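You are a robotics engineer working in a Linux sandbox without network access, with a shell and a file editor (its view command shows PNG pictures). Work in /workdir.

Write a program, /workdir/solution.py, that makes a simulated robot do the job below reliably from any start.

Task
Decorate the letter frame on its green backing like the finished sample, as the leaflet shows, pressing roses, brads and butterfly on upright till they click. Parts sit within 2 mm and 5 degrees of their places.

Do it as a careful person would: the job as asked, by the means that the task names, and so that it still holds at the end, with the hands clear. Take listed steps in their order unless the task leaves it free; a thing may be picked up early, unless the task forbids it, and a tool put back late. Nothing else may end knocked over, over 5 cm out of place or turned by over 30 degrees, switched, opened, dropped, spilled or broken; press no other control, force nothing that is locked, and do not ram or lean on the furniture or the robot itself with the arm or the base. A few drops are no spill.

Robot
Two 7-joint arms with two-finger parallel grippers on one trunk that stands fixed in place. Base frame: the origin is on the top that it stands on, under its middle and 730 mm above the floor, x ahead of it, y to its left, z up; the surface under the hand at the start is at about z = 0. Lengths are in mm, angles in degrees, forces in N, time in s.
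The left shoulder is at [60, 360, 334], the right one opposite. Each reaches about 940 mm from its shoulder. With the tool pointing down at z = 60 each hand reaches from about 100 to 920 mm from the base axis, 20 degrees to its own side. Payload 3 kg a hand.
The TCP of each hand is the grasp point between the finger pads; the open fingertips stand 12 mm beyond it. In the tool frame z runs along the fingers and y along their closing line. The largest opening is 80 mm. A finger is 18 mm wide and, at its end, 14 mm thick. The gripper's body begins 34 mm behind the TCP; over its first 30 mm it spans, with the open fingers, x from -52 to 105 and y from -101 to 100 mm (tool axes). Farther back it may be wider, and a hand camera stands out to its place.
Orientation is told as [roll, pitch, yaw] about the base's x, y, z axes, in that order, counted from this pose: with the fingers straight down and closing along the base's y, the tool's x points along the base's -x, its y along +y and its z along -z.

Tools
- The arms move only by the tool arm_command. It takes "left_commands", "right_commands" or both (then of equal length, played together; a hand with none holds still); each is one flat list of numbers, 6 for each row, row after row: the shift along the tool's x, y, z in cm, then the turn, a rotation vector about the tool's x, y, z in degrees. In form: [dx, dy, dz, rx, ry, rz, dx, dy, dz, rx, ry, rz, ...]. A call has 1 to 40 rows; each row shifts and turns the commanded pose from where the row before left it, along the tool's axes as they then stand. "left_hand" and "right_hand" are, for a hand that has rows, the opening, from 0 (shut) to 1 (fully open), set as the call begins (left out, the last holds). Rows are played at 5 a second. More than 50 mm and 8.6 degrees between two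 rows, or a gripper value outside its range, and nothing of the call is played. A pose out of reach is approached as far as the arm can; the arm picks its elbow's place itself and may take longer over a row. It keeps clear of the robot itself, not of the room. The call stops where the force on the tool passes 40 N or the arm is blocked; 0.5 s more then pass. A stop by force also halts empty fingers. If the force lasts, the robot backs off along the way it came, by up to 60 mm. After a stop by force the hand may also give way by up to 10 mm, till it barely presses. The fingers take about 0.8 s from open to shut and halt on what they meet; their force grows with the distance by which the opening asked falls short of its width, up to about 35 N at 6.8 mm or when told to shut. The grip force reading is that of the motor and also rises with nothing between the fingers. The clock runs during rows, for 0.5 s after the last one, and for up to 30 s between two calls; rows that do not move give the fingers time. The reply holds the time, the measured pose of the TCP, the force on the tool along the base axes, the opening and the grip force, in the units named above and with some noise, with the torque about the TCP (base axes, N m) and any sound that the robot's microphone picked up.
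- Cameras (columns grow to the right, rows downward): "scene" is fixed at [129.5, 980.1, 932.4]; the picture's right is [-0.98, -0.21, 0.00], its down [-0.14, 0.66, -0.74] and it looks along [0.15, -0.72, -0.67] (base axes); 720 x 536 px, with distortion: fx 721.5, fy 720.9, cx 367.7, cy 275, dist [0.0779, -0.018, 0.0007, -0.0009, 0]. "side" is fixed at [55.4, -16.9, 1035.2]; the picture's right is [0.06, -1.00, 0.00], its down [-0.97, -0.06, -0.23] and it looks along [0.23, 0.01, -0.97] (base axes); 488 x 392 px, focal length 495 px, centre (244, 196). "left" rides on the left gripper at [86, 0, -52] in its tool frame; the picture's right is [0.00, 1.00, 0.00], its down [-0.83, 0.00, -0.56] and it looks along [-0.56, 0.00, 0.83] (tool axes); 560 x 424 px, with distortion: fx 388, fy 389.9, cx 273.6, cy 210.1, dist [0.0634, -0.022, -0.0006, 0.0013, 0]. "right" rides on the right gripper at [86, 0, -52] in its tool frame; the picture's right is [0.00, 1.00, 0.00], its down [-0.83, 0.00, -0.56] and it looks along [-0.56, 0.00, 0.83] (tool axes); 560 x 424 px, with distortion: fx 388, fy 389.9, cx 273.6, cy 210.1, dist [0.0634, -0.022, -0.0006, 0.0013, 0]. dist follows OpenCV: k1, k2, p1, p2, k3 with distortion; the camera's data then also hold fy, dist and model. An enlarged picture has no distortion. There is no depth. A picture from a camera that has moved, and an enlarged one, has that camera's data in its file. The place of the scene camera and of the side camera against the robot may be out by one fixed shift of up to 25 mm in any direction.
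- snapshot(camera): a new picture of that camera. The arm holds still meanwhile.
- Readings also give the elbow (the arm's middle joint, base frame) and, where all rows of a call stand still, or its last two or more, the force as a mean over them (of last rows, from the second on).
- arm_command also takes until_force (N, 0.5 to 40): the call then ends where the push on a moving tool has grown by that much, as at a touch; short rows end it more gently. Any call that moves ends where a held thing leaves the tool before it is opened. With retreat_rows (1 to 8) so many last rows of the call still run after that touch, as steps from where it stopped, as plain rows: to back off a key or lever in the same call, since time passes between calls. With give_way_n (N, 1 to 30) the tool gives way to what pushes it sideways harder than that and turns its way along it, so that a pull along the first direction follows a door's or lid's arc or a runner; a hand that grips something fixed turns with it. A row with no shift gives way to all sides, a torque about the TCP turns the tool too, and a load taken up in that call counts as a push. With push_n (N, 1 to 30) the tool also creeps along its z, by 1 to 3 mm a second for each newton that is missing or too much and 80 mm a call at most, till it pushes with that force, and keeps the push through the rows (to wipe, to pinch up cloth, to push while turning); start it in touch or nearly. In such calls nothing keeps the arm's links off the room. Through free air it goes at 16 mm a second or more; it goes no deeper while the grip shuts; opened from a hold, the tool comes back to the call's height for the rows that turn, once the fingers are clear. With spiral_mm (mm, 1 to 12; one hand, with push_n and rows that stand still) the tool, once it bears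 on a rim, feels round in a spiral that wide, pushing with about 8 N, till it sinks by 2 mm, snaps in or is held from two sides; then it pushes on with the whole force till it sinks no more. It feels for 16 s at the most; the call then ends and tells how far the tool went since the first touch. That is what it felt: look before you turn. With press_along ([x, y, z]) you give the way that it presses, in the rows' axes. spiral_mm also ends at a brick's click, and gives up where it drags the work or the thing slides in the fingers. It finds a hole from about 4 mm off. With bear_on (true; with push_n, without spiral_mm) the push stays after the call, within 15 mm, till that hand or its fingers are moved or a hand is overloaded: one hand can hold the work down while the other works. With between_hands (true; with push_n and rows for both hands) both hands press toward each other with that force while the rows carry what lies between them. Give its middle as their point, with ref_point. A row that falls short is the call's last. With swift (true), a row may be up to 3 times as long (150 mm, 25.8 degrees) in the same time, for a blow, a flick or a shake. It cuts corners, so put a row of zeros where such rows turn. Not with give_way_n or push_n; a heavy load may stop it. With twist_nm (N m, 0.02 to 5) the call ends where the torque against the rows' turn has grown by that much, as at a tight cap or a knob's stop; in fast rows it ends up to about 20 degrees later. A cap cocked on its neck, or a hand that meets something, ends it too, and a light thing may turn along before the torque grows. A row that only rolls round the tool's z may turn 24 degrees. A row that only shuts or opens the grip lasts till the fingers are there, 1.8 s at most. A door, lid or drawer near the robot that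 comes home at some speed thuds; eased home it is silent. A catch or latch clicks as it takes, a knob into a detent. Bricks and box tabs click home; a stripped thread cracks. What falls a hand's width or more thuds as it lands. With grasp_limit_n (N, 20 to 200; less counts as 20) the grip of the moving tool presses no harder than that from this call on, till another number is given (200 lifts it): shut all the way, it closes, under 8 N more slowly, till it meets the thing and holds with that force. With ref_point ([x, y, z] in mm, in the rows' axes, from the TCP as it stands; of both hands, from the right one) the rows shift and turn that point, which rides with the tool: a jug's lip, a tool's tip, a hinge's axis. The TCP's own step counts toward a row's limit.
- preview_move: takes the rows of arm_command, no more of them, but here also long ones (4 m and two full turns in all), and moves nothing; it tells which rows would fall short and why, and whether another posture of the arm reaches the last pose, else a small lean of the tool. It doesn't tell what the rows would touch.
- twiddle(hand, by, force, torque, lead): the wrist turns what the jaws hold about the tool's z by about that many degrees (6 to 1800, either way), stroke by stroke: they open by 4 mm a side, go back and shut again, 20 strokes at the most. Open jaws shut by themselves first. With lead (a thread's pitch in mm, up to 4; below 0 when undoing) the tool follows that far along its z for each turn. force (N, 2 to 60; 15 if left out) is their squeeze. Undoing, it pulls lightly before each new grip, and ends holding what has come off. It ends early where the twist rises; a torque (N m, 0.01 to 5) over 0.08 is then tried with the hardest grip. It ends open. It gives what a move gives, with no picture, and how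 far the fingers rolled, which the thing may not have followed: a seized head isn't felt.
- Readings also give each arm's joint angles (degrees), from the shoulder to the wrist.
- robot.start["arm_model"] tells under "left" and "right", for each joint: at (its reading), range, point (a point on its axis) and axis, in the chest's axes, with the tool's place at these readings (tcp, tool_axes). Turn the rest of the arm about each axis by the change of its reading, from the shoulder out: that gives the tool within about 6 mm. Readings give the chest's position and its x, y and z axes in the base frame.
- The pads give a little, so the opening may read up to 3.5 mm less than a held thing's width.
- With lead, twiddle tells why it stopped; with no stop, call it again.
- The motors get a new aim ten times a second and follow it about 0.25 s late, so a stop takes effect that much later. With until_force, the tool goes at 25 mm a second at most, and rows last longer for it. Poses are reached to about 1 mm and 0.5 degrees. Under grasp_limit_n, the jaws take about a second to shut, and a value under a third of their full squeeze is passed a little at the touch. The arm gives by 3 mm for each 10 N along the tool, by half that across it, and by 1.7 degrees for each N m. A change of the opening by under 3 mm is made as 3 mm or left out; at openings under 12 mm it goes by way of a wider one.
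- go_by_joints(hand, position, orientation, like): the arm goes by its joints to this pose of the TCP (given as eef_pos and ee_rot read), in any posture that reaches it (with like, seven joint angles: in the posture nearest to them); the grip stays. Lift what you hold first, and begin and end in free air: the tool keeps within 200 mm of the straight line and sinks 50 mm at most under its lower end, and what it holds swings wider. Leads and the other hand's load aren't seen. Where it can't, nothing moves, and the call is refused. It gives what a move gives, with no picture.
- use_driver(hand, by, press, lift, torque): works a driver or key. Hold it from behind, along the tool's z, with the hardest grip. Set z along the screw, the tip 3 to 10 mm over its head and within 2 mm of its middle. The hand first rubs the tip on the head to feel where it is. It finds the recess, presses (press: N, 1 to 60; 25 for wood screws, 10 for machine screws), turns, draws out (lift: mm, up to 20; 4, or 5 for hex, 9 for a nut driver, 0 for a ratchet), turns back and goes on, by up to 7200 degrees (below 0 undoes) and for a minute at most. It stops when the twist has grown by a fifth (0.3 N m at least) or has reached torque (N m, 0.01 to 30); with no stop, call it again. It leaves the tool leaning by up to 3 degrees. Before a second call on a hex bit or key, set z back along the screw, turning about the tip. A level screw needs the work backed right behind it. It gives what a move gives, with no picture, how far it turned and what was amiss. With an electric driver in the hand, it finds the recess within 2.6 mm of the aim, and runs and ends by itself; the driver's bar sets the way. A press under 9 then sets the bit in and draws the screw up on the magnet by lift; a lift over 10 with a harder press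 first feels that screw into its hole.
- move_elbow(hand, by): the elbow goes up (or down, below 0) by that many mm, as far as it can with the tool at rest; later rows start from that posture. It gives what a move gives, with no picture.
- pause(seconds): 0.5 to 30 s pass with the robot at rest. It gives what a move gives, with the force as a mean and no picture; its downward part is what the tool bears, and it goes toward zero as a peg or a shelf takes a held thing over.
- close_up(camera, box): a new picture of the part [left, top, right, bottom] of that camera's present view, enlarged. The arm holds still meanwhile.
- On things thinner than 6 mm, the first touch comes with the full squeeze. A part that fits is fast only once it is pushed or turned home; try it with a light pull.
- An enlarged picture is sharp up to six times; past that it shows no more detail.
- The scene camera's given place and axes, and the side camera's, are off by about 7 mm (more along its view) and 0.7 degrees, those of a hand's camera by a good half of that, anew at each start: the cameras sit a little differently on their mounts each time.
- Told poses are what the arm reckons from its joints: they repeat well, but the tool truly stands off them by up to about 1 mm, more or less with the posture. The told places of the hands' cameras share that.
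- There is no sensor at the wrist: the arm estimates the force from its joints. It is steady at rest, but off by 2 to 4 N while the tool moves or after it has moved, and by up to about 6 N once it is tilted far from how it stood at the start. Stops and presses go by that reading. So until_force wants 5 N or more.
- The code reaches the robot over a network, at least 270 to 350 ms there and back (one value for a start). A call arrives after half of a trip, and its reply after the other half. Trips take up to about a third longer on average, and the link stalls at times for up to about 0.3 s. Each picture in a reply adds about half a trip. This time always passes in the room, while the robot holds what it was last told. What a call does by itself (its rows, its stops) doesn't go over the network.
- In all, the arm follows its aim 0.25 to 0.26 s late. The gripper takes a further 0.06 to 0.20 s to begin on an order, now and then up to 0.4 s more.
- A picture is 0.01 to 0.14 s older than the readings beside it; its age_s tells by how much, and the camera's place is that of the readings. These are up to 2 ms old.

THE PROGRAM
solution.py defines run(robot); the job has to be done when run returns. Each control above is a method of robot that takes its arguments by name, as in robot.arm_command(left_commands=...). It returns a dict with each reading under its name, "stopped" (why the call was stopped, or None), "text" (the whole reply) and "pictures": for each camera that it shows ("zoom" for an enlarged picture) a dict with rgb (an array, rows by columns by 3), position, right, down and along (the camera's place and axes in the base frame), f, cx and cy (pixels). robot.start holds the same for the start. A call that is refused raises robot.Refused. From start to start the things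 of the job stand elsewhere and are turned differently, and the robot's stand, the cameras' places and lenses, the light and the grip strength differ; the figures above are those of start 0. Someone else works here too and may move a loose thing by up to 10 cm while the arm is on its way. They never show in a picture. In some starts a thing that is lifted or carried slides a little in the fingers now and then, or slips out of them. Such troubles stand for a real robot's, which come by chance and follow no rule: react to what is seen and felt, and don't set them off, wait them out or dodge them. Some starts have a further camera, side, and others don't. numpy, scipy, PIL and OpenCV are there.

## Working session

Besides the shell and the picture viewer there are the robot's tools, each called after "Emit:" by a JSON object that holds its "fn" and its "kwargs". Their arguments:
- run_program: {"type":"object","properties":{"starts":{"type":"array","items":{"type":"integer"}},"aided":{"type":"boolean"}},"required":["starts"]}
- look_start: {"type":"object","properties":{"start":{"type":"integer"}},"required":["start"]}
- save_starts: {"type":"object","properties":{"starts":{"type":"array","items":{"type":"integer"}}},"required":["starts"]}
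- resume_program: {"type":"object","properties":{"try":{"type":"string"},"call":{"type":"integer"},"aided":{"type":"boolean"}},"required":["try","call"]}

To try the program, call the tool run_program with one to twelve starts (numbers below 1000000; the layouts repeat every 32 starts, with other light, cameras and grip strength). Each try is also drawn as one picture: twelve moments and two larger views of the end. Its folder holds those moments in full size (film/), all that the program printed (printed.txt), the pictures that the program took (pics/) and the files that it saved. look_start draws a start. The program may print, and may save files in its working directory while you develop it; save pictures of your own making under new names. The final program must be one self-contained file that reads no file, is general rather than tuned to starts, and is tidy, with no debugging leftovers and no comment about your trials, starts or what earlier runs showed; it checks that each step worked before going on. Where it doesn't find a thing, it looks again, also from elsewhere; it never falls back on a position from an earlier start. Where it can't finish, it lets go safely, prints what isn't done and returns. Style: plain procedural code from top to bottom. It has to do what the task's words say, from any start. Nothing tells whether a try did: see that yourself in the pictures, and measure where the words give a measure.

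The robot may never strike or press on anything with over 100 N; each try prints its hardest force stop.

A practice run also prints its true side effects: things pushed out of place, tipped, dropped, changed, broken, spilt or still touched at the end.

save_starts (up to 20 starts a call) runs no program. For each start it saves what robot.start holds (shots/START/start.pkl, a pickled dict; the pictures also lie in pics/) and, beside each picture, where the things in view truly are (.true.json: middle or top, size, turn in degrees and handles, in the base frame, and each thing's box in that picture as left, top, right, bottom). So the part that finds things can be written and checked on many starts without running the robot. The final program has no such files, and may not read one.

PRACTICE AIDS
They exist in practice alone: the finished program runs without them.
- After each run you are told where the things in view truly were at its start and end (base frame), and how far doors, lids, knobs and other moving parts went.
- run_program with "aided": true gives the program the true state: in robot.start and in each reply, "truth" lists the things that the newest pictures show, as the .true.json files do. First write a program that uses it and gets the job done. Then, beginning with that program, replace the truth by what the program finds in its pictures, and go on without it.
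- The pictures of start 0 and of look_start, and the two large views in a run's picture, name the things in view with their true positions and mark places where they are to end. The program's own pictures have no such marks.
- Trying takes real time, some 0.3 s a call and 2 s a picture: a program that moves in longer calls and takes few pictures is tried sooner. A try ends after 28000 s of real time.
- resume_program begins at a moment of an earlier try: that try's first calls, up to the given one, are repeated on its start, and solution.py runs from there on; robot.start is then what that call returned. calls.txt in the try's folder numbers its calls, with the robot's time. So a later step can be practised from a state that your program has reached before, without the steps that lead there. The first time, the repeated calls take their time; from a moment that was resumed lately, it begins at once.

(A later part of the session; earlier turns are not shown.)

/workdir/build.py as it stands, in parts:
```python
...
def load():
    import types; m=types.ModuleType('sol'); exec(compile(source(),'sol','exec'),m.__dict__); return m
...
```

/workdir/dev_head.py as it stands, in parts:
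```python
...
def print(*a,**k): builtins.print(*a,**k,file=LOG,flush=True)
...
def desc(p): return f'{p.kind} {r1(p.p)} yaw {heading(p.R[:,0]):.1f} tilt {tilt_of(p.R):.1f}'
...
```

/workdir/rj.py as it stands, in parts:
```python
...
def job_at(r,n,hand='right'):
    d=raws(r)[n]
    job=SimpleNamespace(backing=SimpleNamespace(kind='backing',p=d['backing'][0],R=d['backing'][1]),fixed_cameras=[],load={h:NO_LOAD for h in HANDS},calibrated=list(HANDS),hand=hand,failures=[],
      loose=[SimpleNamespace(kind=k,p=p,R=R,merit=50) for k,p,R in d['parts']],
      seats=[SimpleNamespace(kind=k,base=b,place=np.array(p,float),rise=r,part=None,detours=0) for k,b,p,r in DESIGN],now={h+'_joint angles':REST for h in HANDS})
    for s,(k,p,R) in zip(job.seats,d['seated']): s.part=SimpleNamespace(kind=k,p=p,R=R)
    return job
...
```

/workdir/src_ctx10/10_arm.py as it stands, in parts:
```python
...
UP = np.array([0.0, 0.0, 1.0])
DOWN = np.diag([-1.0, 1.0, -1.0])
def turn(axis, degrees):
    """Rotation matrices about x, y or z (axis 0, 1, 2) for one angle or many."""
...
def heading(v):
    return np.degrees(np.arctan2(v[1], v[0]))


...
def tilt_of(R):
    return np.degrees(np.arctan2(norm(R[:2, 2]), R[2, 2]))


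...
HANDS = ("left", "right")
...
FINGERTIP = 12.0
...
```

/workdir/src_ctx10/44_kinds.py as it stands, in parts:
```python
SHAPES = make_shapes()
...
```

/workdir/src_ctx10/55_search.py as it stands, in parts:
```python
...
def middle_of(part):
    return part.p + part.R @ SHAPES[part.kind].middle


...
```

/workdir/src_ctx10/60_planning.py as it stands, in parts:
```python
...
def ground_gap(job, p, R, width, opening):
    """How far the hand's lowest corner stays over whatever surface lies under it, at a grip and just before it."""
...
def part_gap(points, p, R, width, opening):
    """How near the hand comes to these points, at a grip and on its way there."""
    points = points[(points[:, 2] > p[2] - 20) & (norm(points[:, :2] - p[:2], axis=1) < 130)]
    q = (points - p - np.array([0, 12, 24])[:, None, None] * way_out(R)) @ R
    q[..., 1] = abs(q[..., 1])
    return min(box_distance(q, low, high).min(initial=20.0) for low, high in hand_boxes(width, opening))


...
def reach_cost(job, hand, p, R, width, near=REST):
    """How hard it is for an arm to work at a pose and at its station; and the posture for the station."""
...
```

```bash
cd /workdir && cat src/30_pictures.py src/42_shapes.py dev_head.py rj.py t7.py t13.py
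```

```text
# ---------------------------------------------------------------- pictures

CAMERA_PLACE = np.array([86.0, 0.0, -52.0])
CAMERA_AXES = np.array([[0, 1, 0], [-1, 0, 0], [0, 0, 1]]) @ turn(1, 34.26)
FINGER_BLOCKS = [(-0.3, 15.5, -10, 13), (8, 22, -22, -6), (13, 29, -40, -16)]


def view_of(picture, fix, cast, tcp, opening):
    """A picture with its camera's corrected place, the slopes of its colours and what the fingers hide."""
    R = twist(twist_of(np.array([picture[k] for k in ("right", "down", "along")], float).T @ CAMERA_AXES))
    view = SimpleNamespace(rgb=picture["rgb"], f=picture["f"], centre=np.array([picture["cx"], picture["cy"]]),
                           tool=(tcp, R), opening=opening, cast=cast, directions=None)
    view.tones = cv2.GaussianBlur(np.log(view.rgb.astype(np.float32) + 20), (0, 0), 0.9)
    view.slopes = [cv2.Sobel(view.tones, -1, dx, 1 - dx, scale=1 / 8) for dx in (1, 0)]
    view.grain = 0.008 + 1.5 * np.median(norm(view.slopes[0], axis=2))
    correct(view, fix)
    view.hidden = np.zeros(view.rgb.shape[:2], np.uint8)
    for side in (-1, 1):
        for inner, outer, back, front in FINGER_BLOCKS:
            block = [(x, side * (opening / 2 + y), z) for x in (-10, 10) for y in (inner, outer) for z in (back, front)]
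            cv2.fillConvexPoly(view.hidden, cv2.convexHull(project(view, block @ R.T + tcp).astype(np.int32)), 1)
    return view


def correct(view, fix):
    """Applies a camera's mounting error: a shift and a turn, both in its own axes."""
    p, R = view.tool
    view.position = p + R @ (CAMERA_PLACE + fix[:3] @ CAMERA_AXES)
    view.axes = twist(fix[3:]).T @ CAMERA_AXES @ R.T


def project(view, points):
    q = (points - view.position) @ view.axes.T
    return q[..., :2] / np.maximum(q[..., 2:], 1) * view.f + view.centre


def on_level(view, pixels, z):
    """Where the rays through these pixels meet a level plane."""
    rays = (pixels - view.centre) / view.f @ view.axes[:2] + view.axes[2]
    return view.position + rays * (z - view.position[2]) / rays[..., 2:]


def sample(image, pixels):
    """The image's values at a table of pixel places; zero outside it."""
    return cv2.remap(image, pixels.astype(np.float32), None, cv2.INTER_LINEAR)


def in_picture(view, pixels, margin=2):
    return ((pixels > margin) & (pixels < np.array(view.rgb.shape[1::-1]) - 1 - margin)).all(-1)


def photograph(job, hand, point=None, size=None):
    """A picture by a hand's camera: its whole view, or enlarged to show so many mm round a point."""
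    box = np.array([0.0, 0, 560, 420])
    if point is not None:
        p, R = pose(job, hand)
        q = CAMERA_AXES @ (R.T @ (point - p) - CAMERA_PLACE)
        lens, fix = job.lens[hand], job.fix[hand]
        q = twist(fix[3:]).T @ (q - fix[:3])
        half = np.clip(size / 2 * lens["f"] / q[2], 35, 210) * np.array([4 / 3, 1])
        middle = np.clip(q[:2] / q[2] * lens["f"] + [lens["cx"], lens["cy"]], half, [560, 424] - half)
        box = np.clip(np.r_[middle - half, middle + half], 0, [560, 424, 560, 424])
    picture = job.robot.close_up(camera=hand, box=box.tolist())["pictures"]["zoom"]
    return view_of(picture, job.fix[hand], job.cast[hand], pose(job, hand)[0], opening_now(job, hand))


def viewpoint(point, yaw, lean, slant, distance):
    """The tool's pose from which its camera sees a point from that far, slanted that much from the vertical."""
    R = tool_axes(yaw, lean)
    return point + distance * turn(2, yaw) @ turn(1, -slant) @ UP - R @ CAMERA_PLACE, R


def stand_to_see(job, hands, point, stances, yaws=range(0, 360, 30)):
    """Takes a camera to the handiest of these stances (lean, slant, distance; the first is liked best)."""
    choices = []
    for hand in hands:
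        for rank, stance in enumerate(stances):
            for yaw in yaws:
                p, R = viewpoint(point, yaw, *stance)
                if min(room_distance(job, p), column_distance(hand, p)) > 15:
                    J, cost = best_posture(job, hand, p, R, joints_now(job, hand), CRUISE_FLOOR)
                    choices.append((cost + 1.5 * rank, hand, yaw, J, p, R))
            if choices and min(c[0] for c in choices) < 1.5 * rank + 2.5:
                break
    for cost, hand, yaw, J, p, R in sorted(choices, key=lambda c: c[0])[:6]:
        if cost < 20:
            try:
                go_to(job, hand, p, R, J)
                return hand, yaw
            except Setback as trouble:
                print(f"Trying another viewpoint: {trouble}")
    raise Setback("no viewpoint can be reached")
HOLE = ring(circle(2.55), 0, 0.8)


def spline(points, count):
    """Points on a smooth curve through the given ones."""
    run = np.r_[0, np.cumsum(norm(np.diff(np.array(points)[:, :2], axis=0), axis=1))]
    return CubicSpline(run, points, bc_type="natural")(np.linspace(0, run[-1], count))


def stroke(path):
    """The outline of a pen stroke with round ends, along rows of u, v and half its width."""
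    path = spline(path, 36)
    index = np.r_[0:36, [35] * 5, 35:-1:-1, [0] * 5]
    angle = np.radians(heading(np.gradient(path[:, :2], axis=0).T)[index] + np.r_[[-90] * 36, -60:90:30, [90] * 36, 120:270:30])
    return path[index, :2] + path[index, 2:] * np.c_[np.cos(angle), np.sin(angle)]


def at_heights(outline, *heights):
    return [np.c_[outline, np.full(len(outline), float(z))] for z in heights]


def mirrored(half, factor=(-1, 1)):
    return np.r_[half, np.array(half)[::-1] * factor]


def turned_solid(profile, u=0.0, v=0.0):
    """Points on a round body with these pairs of radius and height."""
    return np.concatenate([at_heights(circle(radius, u, v, 28), z)[0] for radius, z in profile])


def shape_of(lumps=(), sheets=(), top=(), under=()):
    """A part's form: convex lumps and flat sheets, with the lines that show from above and from below."""
    pieces = list(lumps) + list(sheets)
    ends = np.cumsum([len(piece) for piece in pieces])
    cloud = np.concatenate(pieces)
    return SimpleNamespace(
        cloud=cloud, pieces=[(slice(end - len(piece), end), i < len(lumps)) for i, (piece, end) in enumerate(zip(pieces, ends))],
        top=np.concatenate([np.zeros((0, 6)), *top]), under=np.concatenate([np.zeros((0, 6)), *under]),
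        middle=np.array([0, 0, cloud[:, 2].max() / 2]), radius=norm(cloud[:, :2], axis=1).max())


def foot_lines(radius):
    return [ring(circle(radius), 0), HOLE]


def rose_shape(petals, stem):
    rims = [spline(np.reshape(petal, (-1, 3)), 12) for petal in petals]
    root = turned_solid([(stem - 2, 7.5)])[::4]
    heart = turned_solid([(stem - 2, 7.5), (4, np.max(rims, (0, 1))[2])])
    lumps = [np.r_[rim, root] for rim in rims] + [heart, turned_solid([(stem, 0), (stem, 7.5)])]
    return shape_of(lumps, top=[with_tangents(rim)[1:-1] for rim in rims], under=foot_lines(stem))


def brad_shape(strokes):
    body = turned_solid([(8.9, 0), (8.9, 5), (8.9, 9.6), (8.2, 10.3), (6, 10.9)])
    lines = [ring(stroke(np.c_[path, [0.74] * len(path)]), 11.2, 0.7) for path in strokes]
    return shape_of([body], top=lines, under=foot_lines(8.9))


def swirl_shape(path, sockets):
    outline = stroke(path)
    return shape_of([turned_solid([(4.8, 0), (4.8, 6)], *socket) for socket in sockets],
                    at_heights(outline, 5.7, 8, 10), [ring(outline, 10)])


def make_shapes():
    """The forms of all kinds of parts; each has its origin on its underside, the backing on its top."""
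    border = np.r_[rectangle(163.7, 203.7)[[0, 1, 2, 3, 0]], rectangle(76, 112, 0, 4)[[0, 1, 2, 3, 0]]]
    holes = [ring(circle(3.3, *peg), 7.5) for peg in FRAME_HOLES]
    letter, eye = mirrored(LETTER_HALF), mirrored(LETTER_EYE)[1:]
    wings = [spline(np.reshape(wing, (-1, 2)), 32) * (side, 1) for wing in WINGS for side in (1, -1)]
    body = np.concatenate(at_heights(stroke([(0, -8.8, 3.4), (0, 8.8, 3.4)])[::3], 8, 12.7))
    leaves = [mirrored(LEAF, (1, -1, 1)) @ turn(2, 72 * i).T for i in range(5)]
    dome = [(7, 0), (7, 4)] + [(7 * np.cos(a), 8.2 + 7.2 * np.sin(a)) for a in np.linspace(0, 1.5, 8)]
    bow = np.radians(np.linspace(-3, 314, 12))
    return {
        "backing": shape_of([], at_heights(rectangle(179.7, 219.7), 0), [BACKING_LINES]),
        "frame": shape_of([], at_heights(border, 0, 8), [ring(border[:4], 7.5, 3), ring(border[5:9], 7.5, 2)] + holes),
        "curled swirl": swirl_shape(CURLED_PATH, [(-9, 8), (6, -20)]),
        "long swirl": swirl_shape(LONG_PATH, [(7.5, 15), (-2, -24)]),
        "letter": shape_of([turned_solid([(5, 0), (5, 6)], *foot) for foot in [(0, 36), (-19, -33), (19, -38)]],
                           at_heights(np.r_[letter, letter[:1], eye, eye[:1]], 6.2, 10, 13.5),
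                           [ring(letter, 13.5, 2), ring(eye, 13.5, 2)]),
        "butterfly": shape_of([np.concatenate(at_heights(wing, 5, 11.2)) for wing in wings] + [body, turned_solid([(8.2, 0), (8.2, 6)])],
                              top=[ring(0.94 * wing + 0.06 * wing.mean(0), 11.3) for wing in wings], under=foot_lines(8.2)),
        "collar": shape_of(leaves + [turned_solid([(8, 0), (8.9, 8)])], top=[ring(circle(8.9), 8), ring(circle(2.55), 8, 0.8)]),
        "pearl": shape_of([turned_solid(dome)], under=foot_lines(7)),
        "brass brad": brad_shape([[(-2.9, 4.5), (-2.9, -4.6)], circle(2.8, 0, -1.75, 12)[np.r_[7:12, 0:6]]]),
        "steel brad": brad_shape([[(-3.1, 0), (3.1, 0)], np.c_[3.1 * np.cos(bow), 3.6 * np.sin(bow)]]),
        "teal rose": rose_shape(TEAL_PETALS, 7.3),
        "pink rose": rose_shape(PINK_PETALS, 7.3),
        "cream rose": rose_shape(CREAM_PETALS, 7.3)}
import pickle,time,os,builtins,traceback
LOG=open('log.txt','a'); VF=open('views.pkl','ab'); TILES=[]; DEV=SimpleNamespace(n=0,job=None,t0=time.time())
np.set_printoptions(suppress=True,linewidth=200,precision=2)
def print(*a,**k): builtins.print(*a,**k,file=LOG,flush=True)
def r1(a,n=1): return str(np.round(np.asarray(a,float),n).tolist()).replace(' ','')
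class Spy:
    def __init__(s,r): s.r=r; s.start=r.start; s.n=0; s.Refused=r.Refused
    def __getattr__(s,k):
        def f(**a):
            s.n+=1
            try: r=getattr(s.r,k)(**a)
            except s.Refused as e: print('REFUSED',k,e,{q:v for q,v in a.items() if 'commands' not in q}); raise
            if k in('snapshot','close_up','preview_move'): return r
            h=a.get('hand') or ('left' if 'left_commands' in a else 'right')
            extra=[l for l in r['text'].split('\n') if not l.startswith(('t:','left_','right_','chest','left joints allow','right joints allow'))]
            opts={k:round(v,2) if isinstance(v,float) else v for k,v in a.items() if k not in('hand','position','orientation','like') and 'commands' not in k}
            print(f"  [{s.n}] t{r.get('t')} {k[:3]} {h[0]} {r.get(h+'_eef_pos')} {r.get(h+'_ee_rot')} F{r.get(h+'_wrist_force')} o{r.get(h+'_opening')}/{r.get(h+'_finger_force')}".replace(', ',','),r1(r.get(h+'_joint angles'),0).replace('.0','') if k[0]=='g' else '',opts or '',*extra,'STOP' if r['stopped'] else '')
            return r
        return f
def hook(name,after=None,before=None):
    f=globals()[name]
    def g(*a,**k):
        b=before(*a,**k) if before else None
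        r=f(*a,**k)
        if after: after(r,b,*a,**k)
        return r
    globals()[name]=g
def tile(v,kind,p,R,text,size=200):
    px,n,d=expected_edges(v,SHAPES[kind],p,R); c=(px.min(0)+px.max(0))/2; k=size/(np.ptp(px,axis=0).max()*1.3+6)
    if kind in('frame','backing'): c,k=np.array([280,210]),size/560
    im=cv2.warpAffine(np.ascontiguousarray(v.rgb[...,::-1]),np.array([[k,0,size/2-c[0]*k],[0,k,size/2-c[1]*k]]),(size,size),flags=cv2.INTER_CUBIC)
    im=np.uint8(np.clip(255*(im/max(np.percentile(im,98),1))**.85,0,255))
    for q,r in zip((px-c)*k+size/2,d): cv2.circle(im,tuple(np.round(np.clip(q,-999,999)*8).astype(int).tolist()),4,(255,255,0) if r else (255,0,0),-1,cv2.LINE_AA,3)
    cv2.putText(im,f'{v.n} {text}',(2,12),0,.42,(0,0,0),3); cv2.putText(im,f'{v.n} {text}',(2,12),0,.42,(255,255,255))
    os.makedirs('tiles',exist_ok=True); cv2.imwrite(f'tiles/{v.n:03d}_{text.split()[0]}.png',im)
def desc(p): return f'{p.kind} {r1(p.p)} yaw {heading(p.R[:,0]):.1f} tilt {tilt_of(p.R):.1f}'
def a_job(job,b,robot): job.robot=Spy(robot); DEV.job=job
def a_photo(v,b,job,hand,*a):
    DEV.n+=1; v.n=DEV.n; DEV.view=v
    pickle.dump(dict({k:x for k,x in vars(v).items() if k not in('tones','slopes','hidden','directions','rgb')},png=cv2.imencode('.png',v.rgb)[1],hand=hand,fix=job.fix[hand],call=job.robot.n,
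        parts=[(q.kind,q.p,q.R) for q in job.loose],seated=[(q.kind,q.p,q.R) for q in seated_parts(job)],backing=(job.backing.p,job.backing.R)),VF); VF.flush()
def a_ident(r,b,v,kinds,point,reach):
    print('ident',v.n,len(kinds),r1(point,0),r and f'{desc(r)} m{r.merit:.0f} s{r.share:.2f} o{r.off:.2f}')
    if r: tile(v,r.kind,r.p,r.R,'id '+r.kind)
def a_measure(r,b,views,part):
    print('measure',[v.n for v in views],desc(part),f's{r:.2f} moved',r1(part.p-b[0],2),r1(twist_of(part.R@b[1].T)))
    for v in views: tile(v,part.kind,part.p,part.R,'ms '+part.kind)
def a_settle(r,b,job,views,part):
    if part.p is not b[0]: print('settle',desc(part))
def a_hold(r,b,job,*a):
    h=job.held.hold; m=SHAPES[job.held.kind].middle
    print('hold',DEV.view.n,job.held.kind,'shift',r1(h[0]+h[1]@m-b[0]-b[1]@m,2),'turn',r1(twist_of(h[1]@b[1].T)),f's{job.held.share:.2f}','at',r1(h[0]),'axis',r1(h[1][:,2],3)); tile(DEV.view,job.held.kind,job.held.p,job.held.R,'hold')
def a_board(r,b,job,q,views,*a):
    print('base',[v.n for v in views],q.kind,r1(r[0],2),round(heading(r[1][:,0]),2),'moved',r1(r[0]-q.p,2),f's{r[2]:.2f}'); tile(views[-1],q.kind,r[0],r[1],'base')
def a_plan(p,b,job,part,seat,*a): print('plan',part.kind,p.hand,r1(p.p),'yaw',round(heading(-p.R[:,0])),'lean',round(np.degrees(np.arctan2(p.R[2,0],-p.R[2,2]))),'w',round(p.width,1),'cost',round(p.cost,1),'direct' if p.turns is not None else 'STAGE')
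def a_fill(r,b,job,seat):
    e=''
    if seat.part:
        p,R=seat_pose(job,seat); q=seat.part; e=f"{r1((q.p-p)@R,2)} yaw {wrap(heading(R.T@q.R[:,0]),KINDS[q.kind].period):.1f} tilt {tilt_of(q.R):.1f} {r1(misplacement(job,seat,q))} s{q.share:.2f} {seat.flaw or ''}"
    print('SEAT',seat.kind,r1(seat.place,0),'t',job.now['t'],'real',round(time.time()-DEV.t0),'cpu',round(time.process_time()),'call',job.robot.n,'OK' if seat.part else 'MISSING',e)
hook('new_job',a_job); hook('photograph',a_photo); hook('identify',a_ident)
hook('measure',a_measure,lambda v,p:(p.p,p.R)); hook('settle',a_settle,lambda j,v,p:(p.p,p.R)); hook('sense_hold',a_hold,lambda job,*a:job.held.hold)
hook('fit_board',a_board); hook('best_plan',a_plan); hook('fill',a_fill)
for f in('lower_onto_pegs','thread_onto_peg'): hook(f,None,lambda job,seat,p,R:print('goal',r1(p-job.bias[job.hand])))
hook('inspect',lambda r,b,job,seat,part:print('inspect',desc(part),f's{part.share:.2f}',r1(misplacement(job,seat,part)),'clicked' if job.clicked else ''))
hook('calibrate_hand',lambda r,b,job,h:print('CAL',h,job.fix[h],job.bias[h],job.cast[h],job.backing.p))
hook('sweep',lambda r,b,job,h:print('LOOSE',len(job.loose),[(p.kind,r1(p.p,0),round(tilt_of(p.R)),round(p.merit)) for p in job.loose]))
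_run=run
def run(robot):
    try: _run(robot)
    except BaseException: print(traceback.format_exc()); builtins.print(traceback.format_exc()[-600:])
def a_recover(job):
    DEV.setbacks=getattr(DEV,'setbacks',0)+1
    if DEV.setbacks>DEV.most or job.now['t']>DEV.longest: raise KeyboardInterrupt('too many setbacks')
DEV.most=10; DEV.longest=1500
hook('recover',None,a_recover)
def b_fill(job,seat):
    pickle.dump((job.robot.n,[s is seat for s in job.seats].index(True),pickle.dumps({k:v for k,v in vars(job).items() if k not in('robot','now')})),SF); SF.flush()
SF=open('states.pkl','ab')
hook('fill',None,b_fill)

def b_slide(job,hand,legs,*a,**k): return postures_along(job,hand,legs)
def a_slide(r,way,job,hand,legs,*a,**k):
    J=joints_now(job,hand); c=ball_centres(hand,np.array([way[-1],J]),ARM_BALLS); gaps=(np.minimum(room_distance(job,c),c[...,2]+10)-ARM_BALLS[:,4]).min(1)
    if not r and (abs(J-way[-1]).max()>4 or gaps.min()<15): print('DRIFT',hand,r1(way[0],0),r1(way[-1],0),r1(J,0),'gaps',r1(gaps,0))
hook('slide',a_slide,b_slide)
from vw import *
def job_at(r,n,hand='right'):
    d=raws(r)[n]
    job=SimpleNamespace(backing=SimpleNamespace(kind='backing',p=d['backing'][0],R=d['backing'][1]),fixed_cameras=[],load={h:NO_LOAD for h in HANDS},calibrated=list(HANDS),hand=hand,failures=[],
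      loose=[SimpleNamespace(kind=k,p=p,R=R,merit=50) for k,p,R in d['parts']],
      seats=[SimpleNamespace(kind=k,base=b,place=np.array(p,float),rise=r,part=None,detours=0) for k,b,p,r in DESIGN],now={h+'_joint angles':REST for h in HANDS})
    for s,(k,p,R) in zip(job.seats,d['seated']): s.part=SimpleNamespace(kind=k,p=p,R=R)
    return job
def lean_of(R): return np.degrees(np.arctan2(R[2,0],-R[2,2]))
def showplan(p): print(p.hand,p.p.round(1),'yaw',round(heading(-p.R[:,0])),'lean',round(lean_of(p.R)),'w',round(p.width,1),'cost',round(p.cost,1),'direct' if p.turns is not None else 'STAGE')
from inst import *
import json,time,sys
YB=json.load(open('yb.json'))
def lean_of(R): return np.degrees(np.arctan2(R[2,0],-R[2,2]))
def mkjob(s):
    job=SimpleNamespace(backing=SimpleNamespace(kind='backing',p=np.array([350.,YB[s],14]),R=turn(2,-90)),fixed_cameras=[],load={h:NO_LOAD for h in HANDS},calibrated=list(HANDS),hand='left',failures=[],loose=[],
      seats=[SimpleNamespace(kind=k,base=b,place=np.array(p,float),rise=r,part=None,detours=0) for k,b,p,r in DESIGN],now={h+'_joint angles':REST for h in HANDS})
    for t in json.load(open(f'shots/{s}/pics/000_scene.true.json'))['things']:
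        if t['name'] not in KIND: continue
        p,R=origin(t); k=KIND[t['name']]
        if t['tilt']>13 and KINDS[k].waist:
            R=turn(2,np.random.uniform(0,360))@turn(0,t['tilt']); c=np.array(t['centre'],float); p=resting(SH[k],R,grounded(job,c))
        elif t['tilt']>0: p[2]=level_at(job,p[None],8)[0]
        job.loose.append(SimpleNamespace(kind=k,p=p,R=R,merit=50,tilt=t['tilt']))
    return job
if __name__=='__main__':
  np.random.seed(0); T=[]
  for s in range(int(sys.argv[1]),int(sys.argv[2])):
    job=mkjob(s)
    for seat in job.seats:
        c=[p for p in job.loose if p.kind==seat.kind]
        if c:
            part=c[0]; r=min(norm(part.p[:2]-[60,y]) for y in (356.4,-356.4)); t=time.time()
            try:
                pl=best_plan(job,part,seat); T.append(time.time()-t)
                if pl.cost>14 and not 35<pl.cost<50: print(s,part.kind,part.p.round().tolist(),'r',round(r),'tilt',part.tilt,pl.hand[0],'cost',round(pl.cost),'lean',round(lean_of(pl.R)),'direct' if pl.turns is not None else 'stage')
                if pl.turns is None: T.append(-1)
            except Setback as e: print(s,part.kind,part.p.round(),'r',round(r),'FAIL')
            forget(job,part)
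        p,R=seat_pose(job,seat); seat.part=SimpleNamespace(kind=seat.kind,p=p,R=R)
  T=np.array(T); print('staged',(T<0).sum(),'time',T[T>0].mean(),T.max())
from rj import *
import time
job=job_at('032_start139',243)
seat=job.seats[15]; part=[p for p in job.loose if p.kind=='pink rose'][0]
print([ (p.kind,p.p.round(0).tolist()) for p in job.loose])
print([ (s.part.kind,s.part.p.round(0).tolist()) for s in job.seats if s.part])
t=time.time(); showplan(best_plan(job,part,seat)); print(time.time()-t)
points,goal=obstacles(job,part),seat_pose(job,seat)
for g in grips_on(part):
    if g.square:
        hold=held_as(part,g.p,g.R); p,R=tool_for(hold,*goal)
        print(round(heading(-g.R[:,0])),round(heading(-R[:,0])),'gap',round(part_gap(points,g.p,g.R,g.width,g.width+9),1),round(part_gap(points,p,R,g.width,g.width+5),1),[ (round(reach_cost(job,h,g.p,g.R,g.width)[0],1),round(reach_cost(job,h,p,R,g.width)[0],1)) for h in HANDS])
```

```bash
cd /workdir && cat sv.py vw.py ctx.sh lg.sh && grep -n -E "Setback|^plan curled|measure.*curled|hold.*curled" runs/032_start129/log.txt | head -20 && grep -n -E "Setback|^plan curled|measure.*curled|hold.*curled" runs/032_start143/log.txt | head -20; grep -n "CURLED_PATH" -A3 src/40_tables.py; grep -n "LEAF" -A3 src/40_tables.py
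```

```text
from rj import *
import sys
# sv.py cols scale run:n,n,n run:n,n
cols,scale=int(sys.argv[1]),float(sys.argv[2]); ims=[]
for a in sys.argv[3:]:
    r,ns=a.split(':')
    for n in ns.split(','):
        im=pic(V(r,int(n))); ims.append(np.uint8(np.clip(255*(im/max(np.percentile(im,99),1))**.8,0,255)))
cv2.imwrite('v/a.png',montage(ims,cols,scale))
import build,pickle,cv2,glob,numpy as np,sys
from montage import montage
S=build.load(); globals().update({k:v for k,v in S.__dict__.items() if not k.startswith('__')})
np.set_printoptions(suppress=True,linewidth=170,precision=2)
_C={}
def rundir(r): return sorted(glob.glob(f'/workdir/runs/*{r}'))[-1]
def raws(r):
    if r not in _C:
        f=open(rundir(r)+'/views.pkl','rb'); L={}
        while True:
            try: d=pickle.load(f); L[d['n']]=d
            except EOFError: break
        _C[r]=L
    return _C[r]
def V(r,n):
    d=raws(r)[n]; A=CAMERA_AXES@d['tool'][1].T
    v=view_of(dict(rgb=cv2.imdecode(d['png'],1),f=d['f'],cx=d['centre'][0],cy=d['centre'][1],right=A[0],down=A[1],along=A[2]),d['fix'],d['cast'],d['tool'][0],d['opening']); v.n=n; v.hand=d['hand']; return v
def pic(v,parts=(),text=None):
    im=np.ascontiguousarray(v.rgb[...,::-1]).copy()
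    for g in parts:
        px,n,d=expected_edges(v,SHAPES[g.kind],g.p,g.R)
        for q,r in zip(px,d): cv2.circle(im,tuple(np.round(np.clip(q,-999,999)*8).astype(int).tolist()),7,(255,255,0) if r else (255,0,0),-1,cv2.LINE_AA,3)
    cv2.putText(im,str(v.n if text is None else text),(4,20),0,.7,(255,255,255),2); return im
def desc(p): return f'{p.kind} {p.p.round(1)} yaw {heading(p.R[:,0]):.1f} tilt {tilt_of(p.R):.1f}'+(f' m{p.merit:.0f} s{p.share:.2f} o{p.off:.2f}' if hasattr(p,'share') else '')
def P(kind,p,yaw=0,R=None): return SimpleNamespace(kind=kind,p=np.array(p,float),R=turn(2,yaw) if R is None else R)
if __name__=='__main__':
    r=sys.argv[1]; ns=[int(a) for a in sys.argv[2:]]
    cv2.imwrite('v/a.png',montage([pic(V(r,n)) for n in ns],min(3,len(ns)),1 if len(ns)<3 else .75))
#!/bin/bash
# ctx.sh run line before after
sed -n "$(($2-$3)),$(($2+${4:-0}))p" /workdir/runs/*$1/log.txt | grep -v '^ident.*None' | sed 's/hardest press[^:]*: [0-9]* N//;s/stops so far: [0-9]*\(, the hardest at [0-9]* N\)\?//;s/; the commanded pose is now the measured one//;s/\.0\([],]\)/\1/g;s/(the readings are from after the stop)//;s/head pan, tilt: \[[^]]*\]//;s/{.*}//;s/stopped in row [0-9]* ([a-z ]*): the force on the tool changed.*/TOUCH/;s/  */ /g' | cut -c1-${W:-170}; echo --
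#!/bin/bash
# lg.sh run 'from-pattern' nlines [skip]
awk -v pat="$2" '$0~pat{f=1} f' /workdir/runs/*$1/log.txt | grep -v '^ident.*None' | sed 's/hardest press[^:]*: [0-9]* N//;s/stops so far: [0-9]*\(, the hardest at [0-9]* N\)\?//;s/; the commanded pose is now the measured one//;s/\.0\([],]\)/\1/g;s/(the readings are from after the stop)//;s/  */ /g' | tail -n +$((${4:-0}+1)) | head -$3 | cut -c1-${W:-230}
102:Setback: the frame does not sit on its pegs
129:plan curled swirl right [168.8,-440.9,23.3] yaw -71 lean 54 w 28.5 cost 28.6 STAGE
133:plan curled swirl right [168.8,-440.0,23.2] yaw -70 lean 54 w 28.5 cost 24.5 STAGE
135:measure [55, 56] curled swirl [164.1,-423.6,4.7] yaw -160.9 tilt 24.7 s0.76 moved [-0.43,0.47,-1.5] [0.5,0.6,-0.1]
136:plan curled swirl right [168.4,-439.5,22.7] yaw -71 lean 54 w 28.5 cost 19.2 STAGE
139:hold 57 curled swirl shift [-2.09,0.2,2.16] turn [6.9,-16.8,9.6] s0.37 at [-9.9,0.5,26.8] axis [0.912,-0.229,-0.341]
141:Setback: the curled swirl has slipped out of the fingers
147:Setback: there is no way to grip the curled swirl
152:Setback: there is no way to grip the curled swirl
157:Setback: there is no way to grip the curled swirl
162:Setback: there is no way to grip the curled swirl
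167:Setback: there is no way to grip the curled swirl
172:Setback: there is no way to grip the curled swirl
231:Setback: there is no way to grip the curled swirl
236:Setback: there is no way to grip the curled swirl
241:Setback: there is no way to grip the curled swirl
253:    raise Setback(f"there is no way to grip the {part.kind}")
254:<run_path>.Setback: there is no way to grip the curled swirl
101:Setback: there is no way to grip the curled swirl
107:plan curled swirl right [170.1,-293.1,20.8] yaw 56 lean 49 w 25.8 cost 101.8 STAGE
114:plan curled swirl left [164.7,-283.0,19.6] yaw 6 lean 43 w 55.3 cost 125.7 STAGE
121:plan curled swirl left [173.9,-294.1,22.7] yaw 60 lean 54 w 25.8 cost 86.6 STAGE
125:plan curled swirl left [174.0,-293.7,22.7] yaw 60 lean 54 w 25.8 cost 41.9 STAGE
127:measure [57, 58] curled swirl [170.9,-282.3,5.1] yaw -169.8 tilt 24.0 s0.87 moved [0.34,0.25,1.47] [0.0,-0.9,0.3]
128:plan curled swirl left [174.4,-293.5,22.7] yaw 60 lean 54 w 25.8 cost 35.5 STAGE
131:hold 59 curled swirl shift [-0.08,0.21,-0.27] turn [0.0,4.9,0.2] s0.41 at [-22.3,8.7,4.9] axis [0.869,0.307,-0.388]
133:Setback: the curled swirl has slipped out of the fingers
141:Setback: there is no way to grip the curled swirl
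146:Setback: there is no way to grip the curled swirl
151:Setback: there is no way to grip the curled swirl
155:plan curled swirl right [162.6,-299.7,20.8] yaw 54 lean 52 w 25.8 cost 154.7 STAGE
161:Setback: there is no way to grip the curled swirl
166:Setback: there is no way to grip the curled swirl
170:plan curled swirl left [162.9,-299.9,21.0] yaw 55 lean 52 w 25.8 cost 154.9 STAGE
176:Setback: there is no way to grip the curled swirl
183:Setback: there is no way to grip the curled swirl
187:Setback: there is no way to grip the curled swirl
191:Setback: there is no way to grip the curled swirl
4:CURLED_PATH = [(4, 7.1, 2.5), (8.7, 9.9, 3.2), (10.3, 15.4, 3.9), (7.1, 21.7, 4.5), (0.9, 23.2, 4.7), (-6.2, 19.6, 5),
5-               (-9, 9.6, 5.4), (-7, -2.4, 5.4), (-1.3, -13.4, 5.5), (6.5, -20.6, 5.5), (16.4, -24.9, 3.1)]
6-LONG_PATH = [(-15.9, 21.9, 3), (-11.8, 26.5, 3.9), (-6.3, 28.9, 4.6), (2.4, 25.7, 5.3), (8.1, 15.4, 5.8), (8.9, 3, 6),
7-             (6.4, -11, 5.9), (-1.4, -23.5, 5.7), (-9.1, -28.9, 4.6), (-17, -31.9, 2.8)]
14:LEAF = [(8.3, 3.1, 5.5), (10, 6.7, 6.5), (15.1, 9.3, 8.2), (19.8, 8.2, 8.2), (24, 4.5, 6.7), (26.8, 0.3, 5.6)]
15-
16-# Five points on the rim of each petal.
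17-TEAL_PETALS = [
```

```bash
cd /workdir && python3 sv.py 3 0.7 032_start129:55,56,57 032_start143:57,58,59 && W=190 ./ctx.sh 032_start129 141 6 6; W=190 ./ctx.sh 032_start143 133 6 8; python3 - <<'E'
import json
for s in (0,1,13,15):
    for t in json.load(open(f'/workdir/shots/{s}/pics/000_scene.true.json'))['things']:
        if 'swirl' in t['name'] or 'curl' in t['name']: print(s,t)
E
```

```text
measure [55, 56] curled swirl [164.1,-423.6,4.7] yaw -160.9 tilt 24.7 s0.76 moved [-0.43,0.47,-1.5] [0.5,0.6,-0.1]
plan curled swirl right [168.4,-439.5,22.7] yaw -71 lean 54 w 28.5 cost 19.2 STAGE
 [136] t244.9 arm r [168.2,-439.6,22.9] [0.1,54.1,-70.8] F[-0.5,-2.2,2.2] o37.6/0.1 
 [137] t248.4 arm r [168.6,-439.3,25.5] [-0.5,54.1,-71.2] F[0.6,-0.9,9.3] o10.8/21.1 
hold 57 curled swirl shift [-2.09,0.2,2.16] turn [6.9,-16.8,9.6] s0.37 at [-9.9,0.5,26.8] axis [0.912,-0.229,-0.341]
 [139] t251.0 arm r [175.6,-459.7,81.3] [-0.3,54.1,-71.1] F[0.8,-1.9,1.5] o0.0/21.7 stopped in row 5 (right hand): the held thing left the tool STOP
Setback: the curled swirl has slipped out of the fingers
 [140] t252.7 arm r [175.5,-459.8,81.3] [-0.3,54.2,-71] F[0.8,-1.9,1] o8.0/0.0 
 [141] t254.5 arm r [188.1,-499.2,133.5] [-0.3,54.2,-71] F[0.8,-2.7,0.5] o8.0/0.2 
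 [142] t256.9 go_ r [214.1,-476.8,339.1] [-0.1,34,-24.2] F[1.2,-1.5,1.7] o8.0/0.1 [-14,-44,-16,154,-10,104,3] 
 [143] t258.0 arm r [214.1,-476.8,338.7] [-0.1,33.9,-24.1] F[1.4,-0.9,1.4] o8.0/0.1 
ident 59 11 [163,-429,0] curled swirl [151.6,-401.1,-0.1] yaw -37.8 tilt 1.5 m40 s0.50 o0.07
Setback: there is no way to grip the curled swirl
--
measure [57, 58] curled swirl [170.9,-282.3,5.1] yaw -169.8 tilt 24.0 s0.87 moved [0.34,0.25,1.47] [0,-0.9,0.3]
plan curled swirl left [174.4,-293.5,22.7] yaw 60 lean 54 w 25.8 cost 35.5 STAGE
 [129] t241.5 arm l [175,-293,24.4] [-0.2,53.4,60] F[0.7,0.5,4.8] o35.0/0.1 
 [130] t244.6 arm l [173.6,-294.3,26] [0,54.3,60.5] F[-0.6,-1.5,9.7] o13.3/22.6 
hold 59 curled swirl shift [-0.08,0.21,-0.27] turn [0,4.9,0.2] s0.41 at [-22.3,8.7,4.9] axis [0.869,0.307,-0.388]
 [132] t246.6 arm l [175.4,-290.6,55.6] [-0.2,54.2,60.4] F[0.1,-1,-0.6] o0.0/31.9 stopped in row 4 (left hand): the held thing left the tool STOP
Setback: the curled swirl has slipped out of the fingers
 [133] t248.3 arm l [175.5,-291,55.9] [-0.3,54.2,60.4] F[-0.1,-1.2,-0.2] o8.2/0.1 
 [134] t250.6 arm l [202,-243.6,132.9] [-0.3,54.2,60.4] F[-0.3,-0.7,0.3] o8.2/0.1 
 [135] t253.0 go_ l [419.3,-60.8,443.9] [-41.5,19.2,-5.7] F[-0.3,-1.7,1.1] o8.2/0.1 [31,-8,6,118,49,68,20] 
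 [136] t255.2 go_ l [340.1,360.3,608.5] [-0.1,0,-0.2] F[-0.7,-1.1,0.3] o8.2/0.0 [0,-42,-0,115,0,107,-0] 
 [137] t257.4 go_ r [207.4,-263,338.4] [-0.2,34,38.9] F[0.5,-2,3.9] o57.5/0.0 [18,-48,16,156,4,104,-14] 
 [138] t258.4 arm r [207.6,-262.9,338.8] [-0.2,33.9,38.8] F[0.4,-2.1,3.9] o57.5/0.1 
ident 61 11 [167,-317,0] curled swirl [157.5,-288.8,0.5] yaw -172.9 tilt 1.2 m78 s0.70 o0.04
Setback: there is no way to grip the curled swirl
--
0 {'name': 'curled swirl', 'centre': [195.0, -358.0, 8.0], 'size': [34.0, 56.0, 10.0], 'yaw': 145.0, 'tilt': 11, 'foot_top_z': [-3.0, 19.0], 'box': [464, 165, 483, 177]}
0 {'name': 'long swirl', 'centre': [442.0, -316.0, 11.0], 'size': [35.0, 69.0, 10.0], 'yaw': 174.0, 'tilt': 0, 'foot_top_z': [6.0, 16.0], 'box': [347, 158, 369, 177]}
1 {'name': 'curled swirl', 'centre': [160.0, -425.0, 8.0], 'size': [34.0, 56.0, 10.0], 'yaw': -161.0, 'tilt': 25, 'foot_top_z': [-4.0, 20.0], 'box': [507, 361, 544, 393]}
1 {'name': 'long swirl', 'centre': [427.0, -559.0, 8.0], 'size': [35.0, 69.0, 10.0], 'yaw': -149.0, 'tilt': 9, 'foot_top_z': [-2.0, 19.0]}
13 {'name': 'curled swirl', 'centre': [158.0, -262.0, 8.0], 'size': [34.0, 56.0, 10.0], 'yaw': 100.0, 'tilt': 11, 'foot_top_z': [-3.0, 19.0], 'box': [447, 304, 484, 326]}
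13 {'name': 'long swirl', 'centre': [187.0, -158.0, 11.0], 'size': [35.0, 69.0, 10.0], 'yaw': 88.0, 'tilt': 0, 'foot_top_z': [6.0, 16.0], 'box': [399, 327, 435, 361]}
15 {'name': 'curled swirl', 'centre': [166.0, -283.0, 8.0], 'size': [34.0, 56.0, 10.0], 'yaw': -170.0, 'tilt': 25, 'foot_top_z': [-4.0, 20.0], 'box': [382, 158, 413, 181]}
15 {'name': 'long swirl', 'centre': [389.0, -448.0, 11.0], 'size': [35.0, 69.0, 10.0], 'yaw': -114.0, 'tilt': 0, 'foot_top_z': [6.0, 16.0], 'box': [223, 131, 261, 148]}
```

View /workdir/v/a.png

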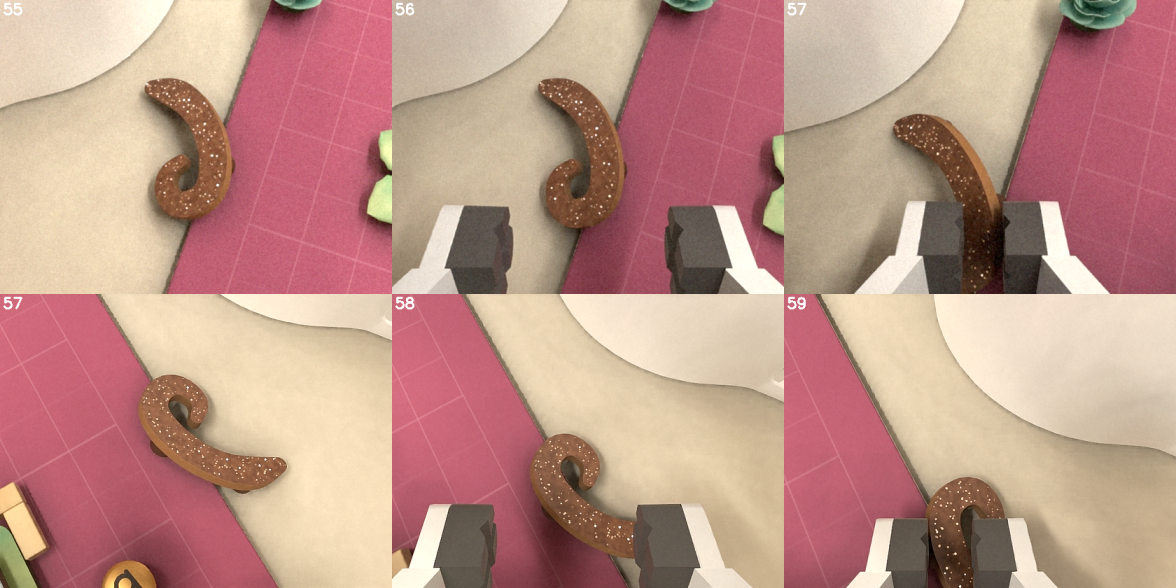

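```bash
cd /workdir && cp -r src src_ctx11
cat > t15.py <<'E'
from rj import *
import time
def walls_of(shape):
    return np.concatenate([np.linspace(a,b,int(norm(b-a)/1.2)+1,endpoint=False) for sl,_ in shape.pieces for a,b in zip(shape.cloud[sl],np.roll(shape.cloud[sl],-1,0))])
def pinch(q):
    inside=np.minimum(9-abs(q[...,0]),11-abs(q[...,2]-1))
    ends=[]
    for side in (-1,1):
        out=np.where(inside>-1,side*q[...,1],-99)
        reach=out.max(-1,keepdims=True)
        worth=inside-10*np.maximum(reach-out-0.6,0)
        k=worth.argmax(-1); i=np.arange(len(q))
        ends.append((reach[:,0],worth[i,k],q[i,k]))
    (a,wa,qa),(b,wb,qb)=ends
    return (b-a)/2,a+b,np.minimum(wa,wb),norm((qa-qb)[:,::2],axis=1)/np.maximum(a+b,1)
def generic(job,part):
    shape=SHAPES[part.kind]; pts=walls_of(shape)@part.R.T+part.p
    floor=np.r_[middle_of(part)[:2],pts[:,2].min()]
    S=np.arange(-shape.radius,shape.radius,3.); H=np.arange(1,10,1.5)
    for yaw,lean,roll in product(range(0,360,15),(0,25,45,49,54,-11,-22),(0,-7,7)):
        R=turn(2,yaw)@turn(0,roll)@turn(1,lean)@DOWN
        P_=floor+S[:,None,None]*turn(2,yaw)[:,0]+H[:,None]*UP-R@(-9*np.sign(lean),0,FINGERTIP)
        P_=P_.reshape(-1,3)
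        mid,w,bite,skew=pinch((pts@R).astype(np.float32)-(P_@R).astype(np.float32)[:,None])
        for k in np.flatnonzero((bite>1.2)&(skew<.3)&(w>8)&(w<68)):
            p=P_[k]+mid[k]*R[:,1]
            g=ground_gap(job,p,R,w[k],w[k]+9)
            if g>0.6: yield SimpleNamespace(p=p,R=R,width=w[k],bite=bite[k],skew=skew[k],yaw=yaw,lean=lean,roll=roll,gap=g,own=part_gap(pts,p,R,w[k]+4,w[k]+9))
if __name__=='__main__':
  for r,n,kind in (('032_start129',57,'curled swirl'),('032_start143',59,'curled swirl'),('032_start130',110,'collar')):
    job=job_at(r,n)
    c=[p for p in job.loose if p.kind==kind]; part=max(c,key=lambda p:tilt_of(p.R))
    if r.endswith('129'): part=[p for p in job_at(r,56).loose if p.kind==kind][0]
    if r.endswith('143'): part=[p for p in job_at(r,58).loose if p.kind==kind][0]
    print(r,desc(part),len(walls_of(SHAPES[kind])))
    t=time.time(); G=list(generic(job,part)); print(len(G),time.time()-t)
    out=[]
    for g in G:
        if kind=='collar' and g.lean: continue
        for h in HANDS:
            c=reach_cost(job,h,g.p,g.R,g.width)[0]
            if c<40: out.append((c+10*max(4-g.bite,0),c,h,g))
    print(time.time()-t)
    for tot,c,h,g in sorted(out,key=lambda o:o[0])[:12]:
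        print(h,round(c,1),g.p.round(1),'yaw',g.yaw,'lean',g.lean,'roll',g.roll,'w %.1f bite %.1f skew %.2f gap %.1f own %.1f'%(g.width,g.bite,g.skew,g.gap,g.own),'design',((g.p+g.R@(-9*np.sign(g.lean),0,12)-part.p)@part.R).round(1),round(heading(part.R.T@g.R[:,1])))
E
OMP_NUM_THREADS=1 python3 t15.py
```

```text
032_start129 curled swirl [ 164.5 -424.1    6.2] yaw -160.5 tilt 25.1 765
2497 4.313605308532715
8.414685010910034
right 5.3 [ 166.3 -442.7   20.3] yaw 285 lean 49 roll 7 w 28.0 bite 3.5 skew 0.16 gap 1.5 own 2.0 design [ 2.4 15.1  0.7] 175
right 4.4 [ 167.1 -445.6   20.3] yaw 285 lean 49 roll 7 w 28.0 bite 3.4 skew 0.17 gap 1.5 own 2.0 design [ 2.6 18.1  0.8] 175
right 6.8 [ 165.2 -443.    20.8] yaw 270 lean 49 roll 7 w 27.0 bite 3.6 skew 0.22 gap 1.8 own 2.0 design [ 2.7 15.7  1.3] 160
right 5.8 [ 165.2 -446.    20.8] yaw 270 lean 49 roll 7 w 27.0 bite 3.2 skew 0.14 gap 1.8 own 2.0 design [ 3.6 18.6  1.7] 160
right 6.4 [ 165.7 -439.7   21.8] yaw 285 lean 49 roll 7 w 28.8 bite 2.8 skew 0.16 gap 3.0 own 2.0 design [ 1.4 12.2  1.9] 175
right 5.3 [ 167.1 -439.8   20. ] yaw 300 lean 49 roll 7 w 30.9 bite 2.7 skew 0.04 gap 1.3 own 2.0 design [ 1.8 12.2  0. ] -169
right 11.8 [ 165.1 -445.    20.9] yaw 270 lean 45 roll 7 w 27.0 bite 3.2 skew 0.14 gap 1.8 own 2.0 design [ 3.6 18.6  1.7] 160
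right 5.4 [ 166.2 -442.7   21.8] yaw 285 lean 49 roll 7 w 28.0 bite 2.6 skew 0.16 gap 2.9 own 2.0 design [ 2.  15.1  2.1] 175
right 4.4 [ 166.9 -445.6   21.8] yaw 285 lean 49 roll 7 w 28.0 bite 2.4 skew 0.17 gap 2.9 own 2.0 design [ 2.2 18.1  2.2] 175
right 18.4 [ 165.2 -440.    20.8] yaw 270 lean 49 roll 7 w 27.0 bite 3.8 skew 0.21 gap 1.8 own 2.0 design [ 1.8 12.9  0.9] 160
right 10.3 [ 165.  -441.3   21.9] yaw 270 lean 54 roll 7 w 27.0 bite 2.9 skew 0.21 gap 0.6 own 2.0 design [ 1.3 12.8  2.3] 160
right 5.0 [ 167.  -437.6   19.7] yaw 315 lean 49 roll 7 w 33.7 bite 2.4 skew 0.21 gap 0.8 own 2.0 design [ 2.2 10.  -0.1] -154
032_start143 curled swirl [ 170.6 -282.5    3.6] yaw -170.1 tilt 23.1 765
946 3.6791720390319824
5.821351051330566
right 12.7 [ 171.8 -294.8   21.3] yaw 60 lean 49 roll 0 w 25.8 bite 1.3 skew 0.21 gap 0.7 own 2.0 design [ 1.5 14.7  4.2] -42
left 13.4 [ 171.8 -294.8   21.3] yaw 60 lean 49 roll 0 w 25.8 bite 1.3 skew 0.21 gap 0.7 own 2.0 design [ 1.5 14.7  4.2] -42
032_start130 collar [161.2 -84.6   1.2] yaw 33.5 tilt 5.7 397
377 2.246804714202881
3.167001962661743
left 1.2 [158.  -84.1  13.4] yaw 0 lean 0 roll 0 w 51.1 bite 4.4 skew 0.05 gap 1.4 own 2.0 design [-2.4  2.1  0.5] 57
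left 1.2 [148.6 -84.1  13.4] yaw 180 lean 0 roll 0 w 51.1 bite 4.2 skew 0.02 gap 1.4 own 2.0 design [-10.2   7.3   1.4] -123
left 1.2 [151.6 -84.1  13.4] yaw 180 lean 0 roll 0 w 51.1 bite 4.6 skew 0.05 gap 1.4 own 2.0 design [-7.7  5.6  1.2] -123
left 1.2 [154.6 -84.1  13.4] yaw 180 lean 0 roll 0 w 51.1 bite 4.7 skew 0.05 gap 1.4 own 2.0 design [-5.2  4.   0.9] -123
left 1.2 [157.6 -84.1  13.4] yaw 180 lean 0 roll 0 w 51.1 bite 4.7 skew 0.05 gap 1.4 own 2.0 design [-2.7  2.3  0.6] -123
left 1.2 [155.  -84.1  13.4] yaw 0 lean 0 roll 0 w 51.1 bite 4.7 skew 0.05 gap 1.4 own 2.0 design [-4.9  3.8  0.8] 57
left 1.3 [152.  -84.1  13.4] yaw 0 lean 0 roll 0 w 51.1 bite 4.7 skew 0.05 gap 1.4 own 2.0 design [-7.4  5.4  1.1] 57
left 1.4 [149.  -84.1  13.4] yaw 0 lean 0 roll 0 w 51.1 bite 4.2 skew 0.02 gap 1.4 own 2.0 design [-9.9  7.   1.4] 57
left 1.1 [141.4 -93.9  13.4] yaw 195 lean 0 roll 0 w 35.9 bite 3.8 skew 0.05 gap 1.4 own 2.0 design [-21.6   3.1   2. ] -109
left 0.9 [ 165.9 -102.5   17.4] yaw 300 lean 0 roll 7 w 36.3 bite 3.4 skew 0.07 gap 1.0 own 1.4 design [ -4.2 -18.    3.5] -4
left 6.9 [141.7 -93.8  13.4] yaw 15 lean 0 roll 0 w 35.9 bite 4.2 skew 0.05 gap 1.4 own 2.0 design [-21.2   2.9   2. ] 71
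left 1.0 [163.5 -99.5  17.8] yaw 285 lean 0 roll 7 w 36.5 bite 3.3 skew 0.03 gap 1.4 own 2.0 design [ -4.6 -14.5   4.1] -19
```

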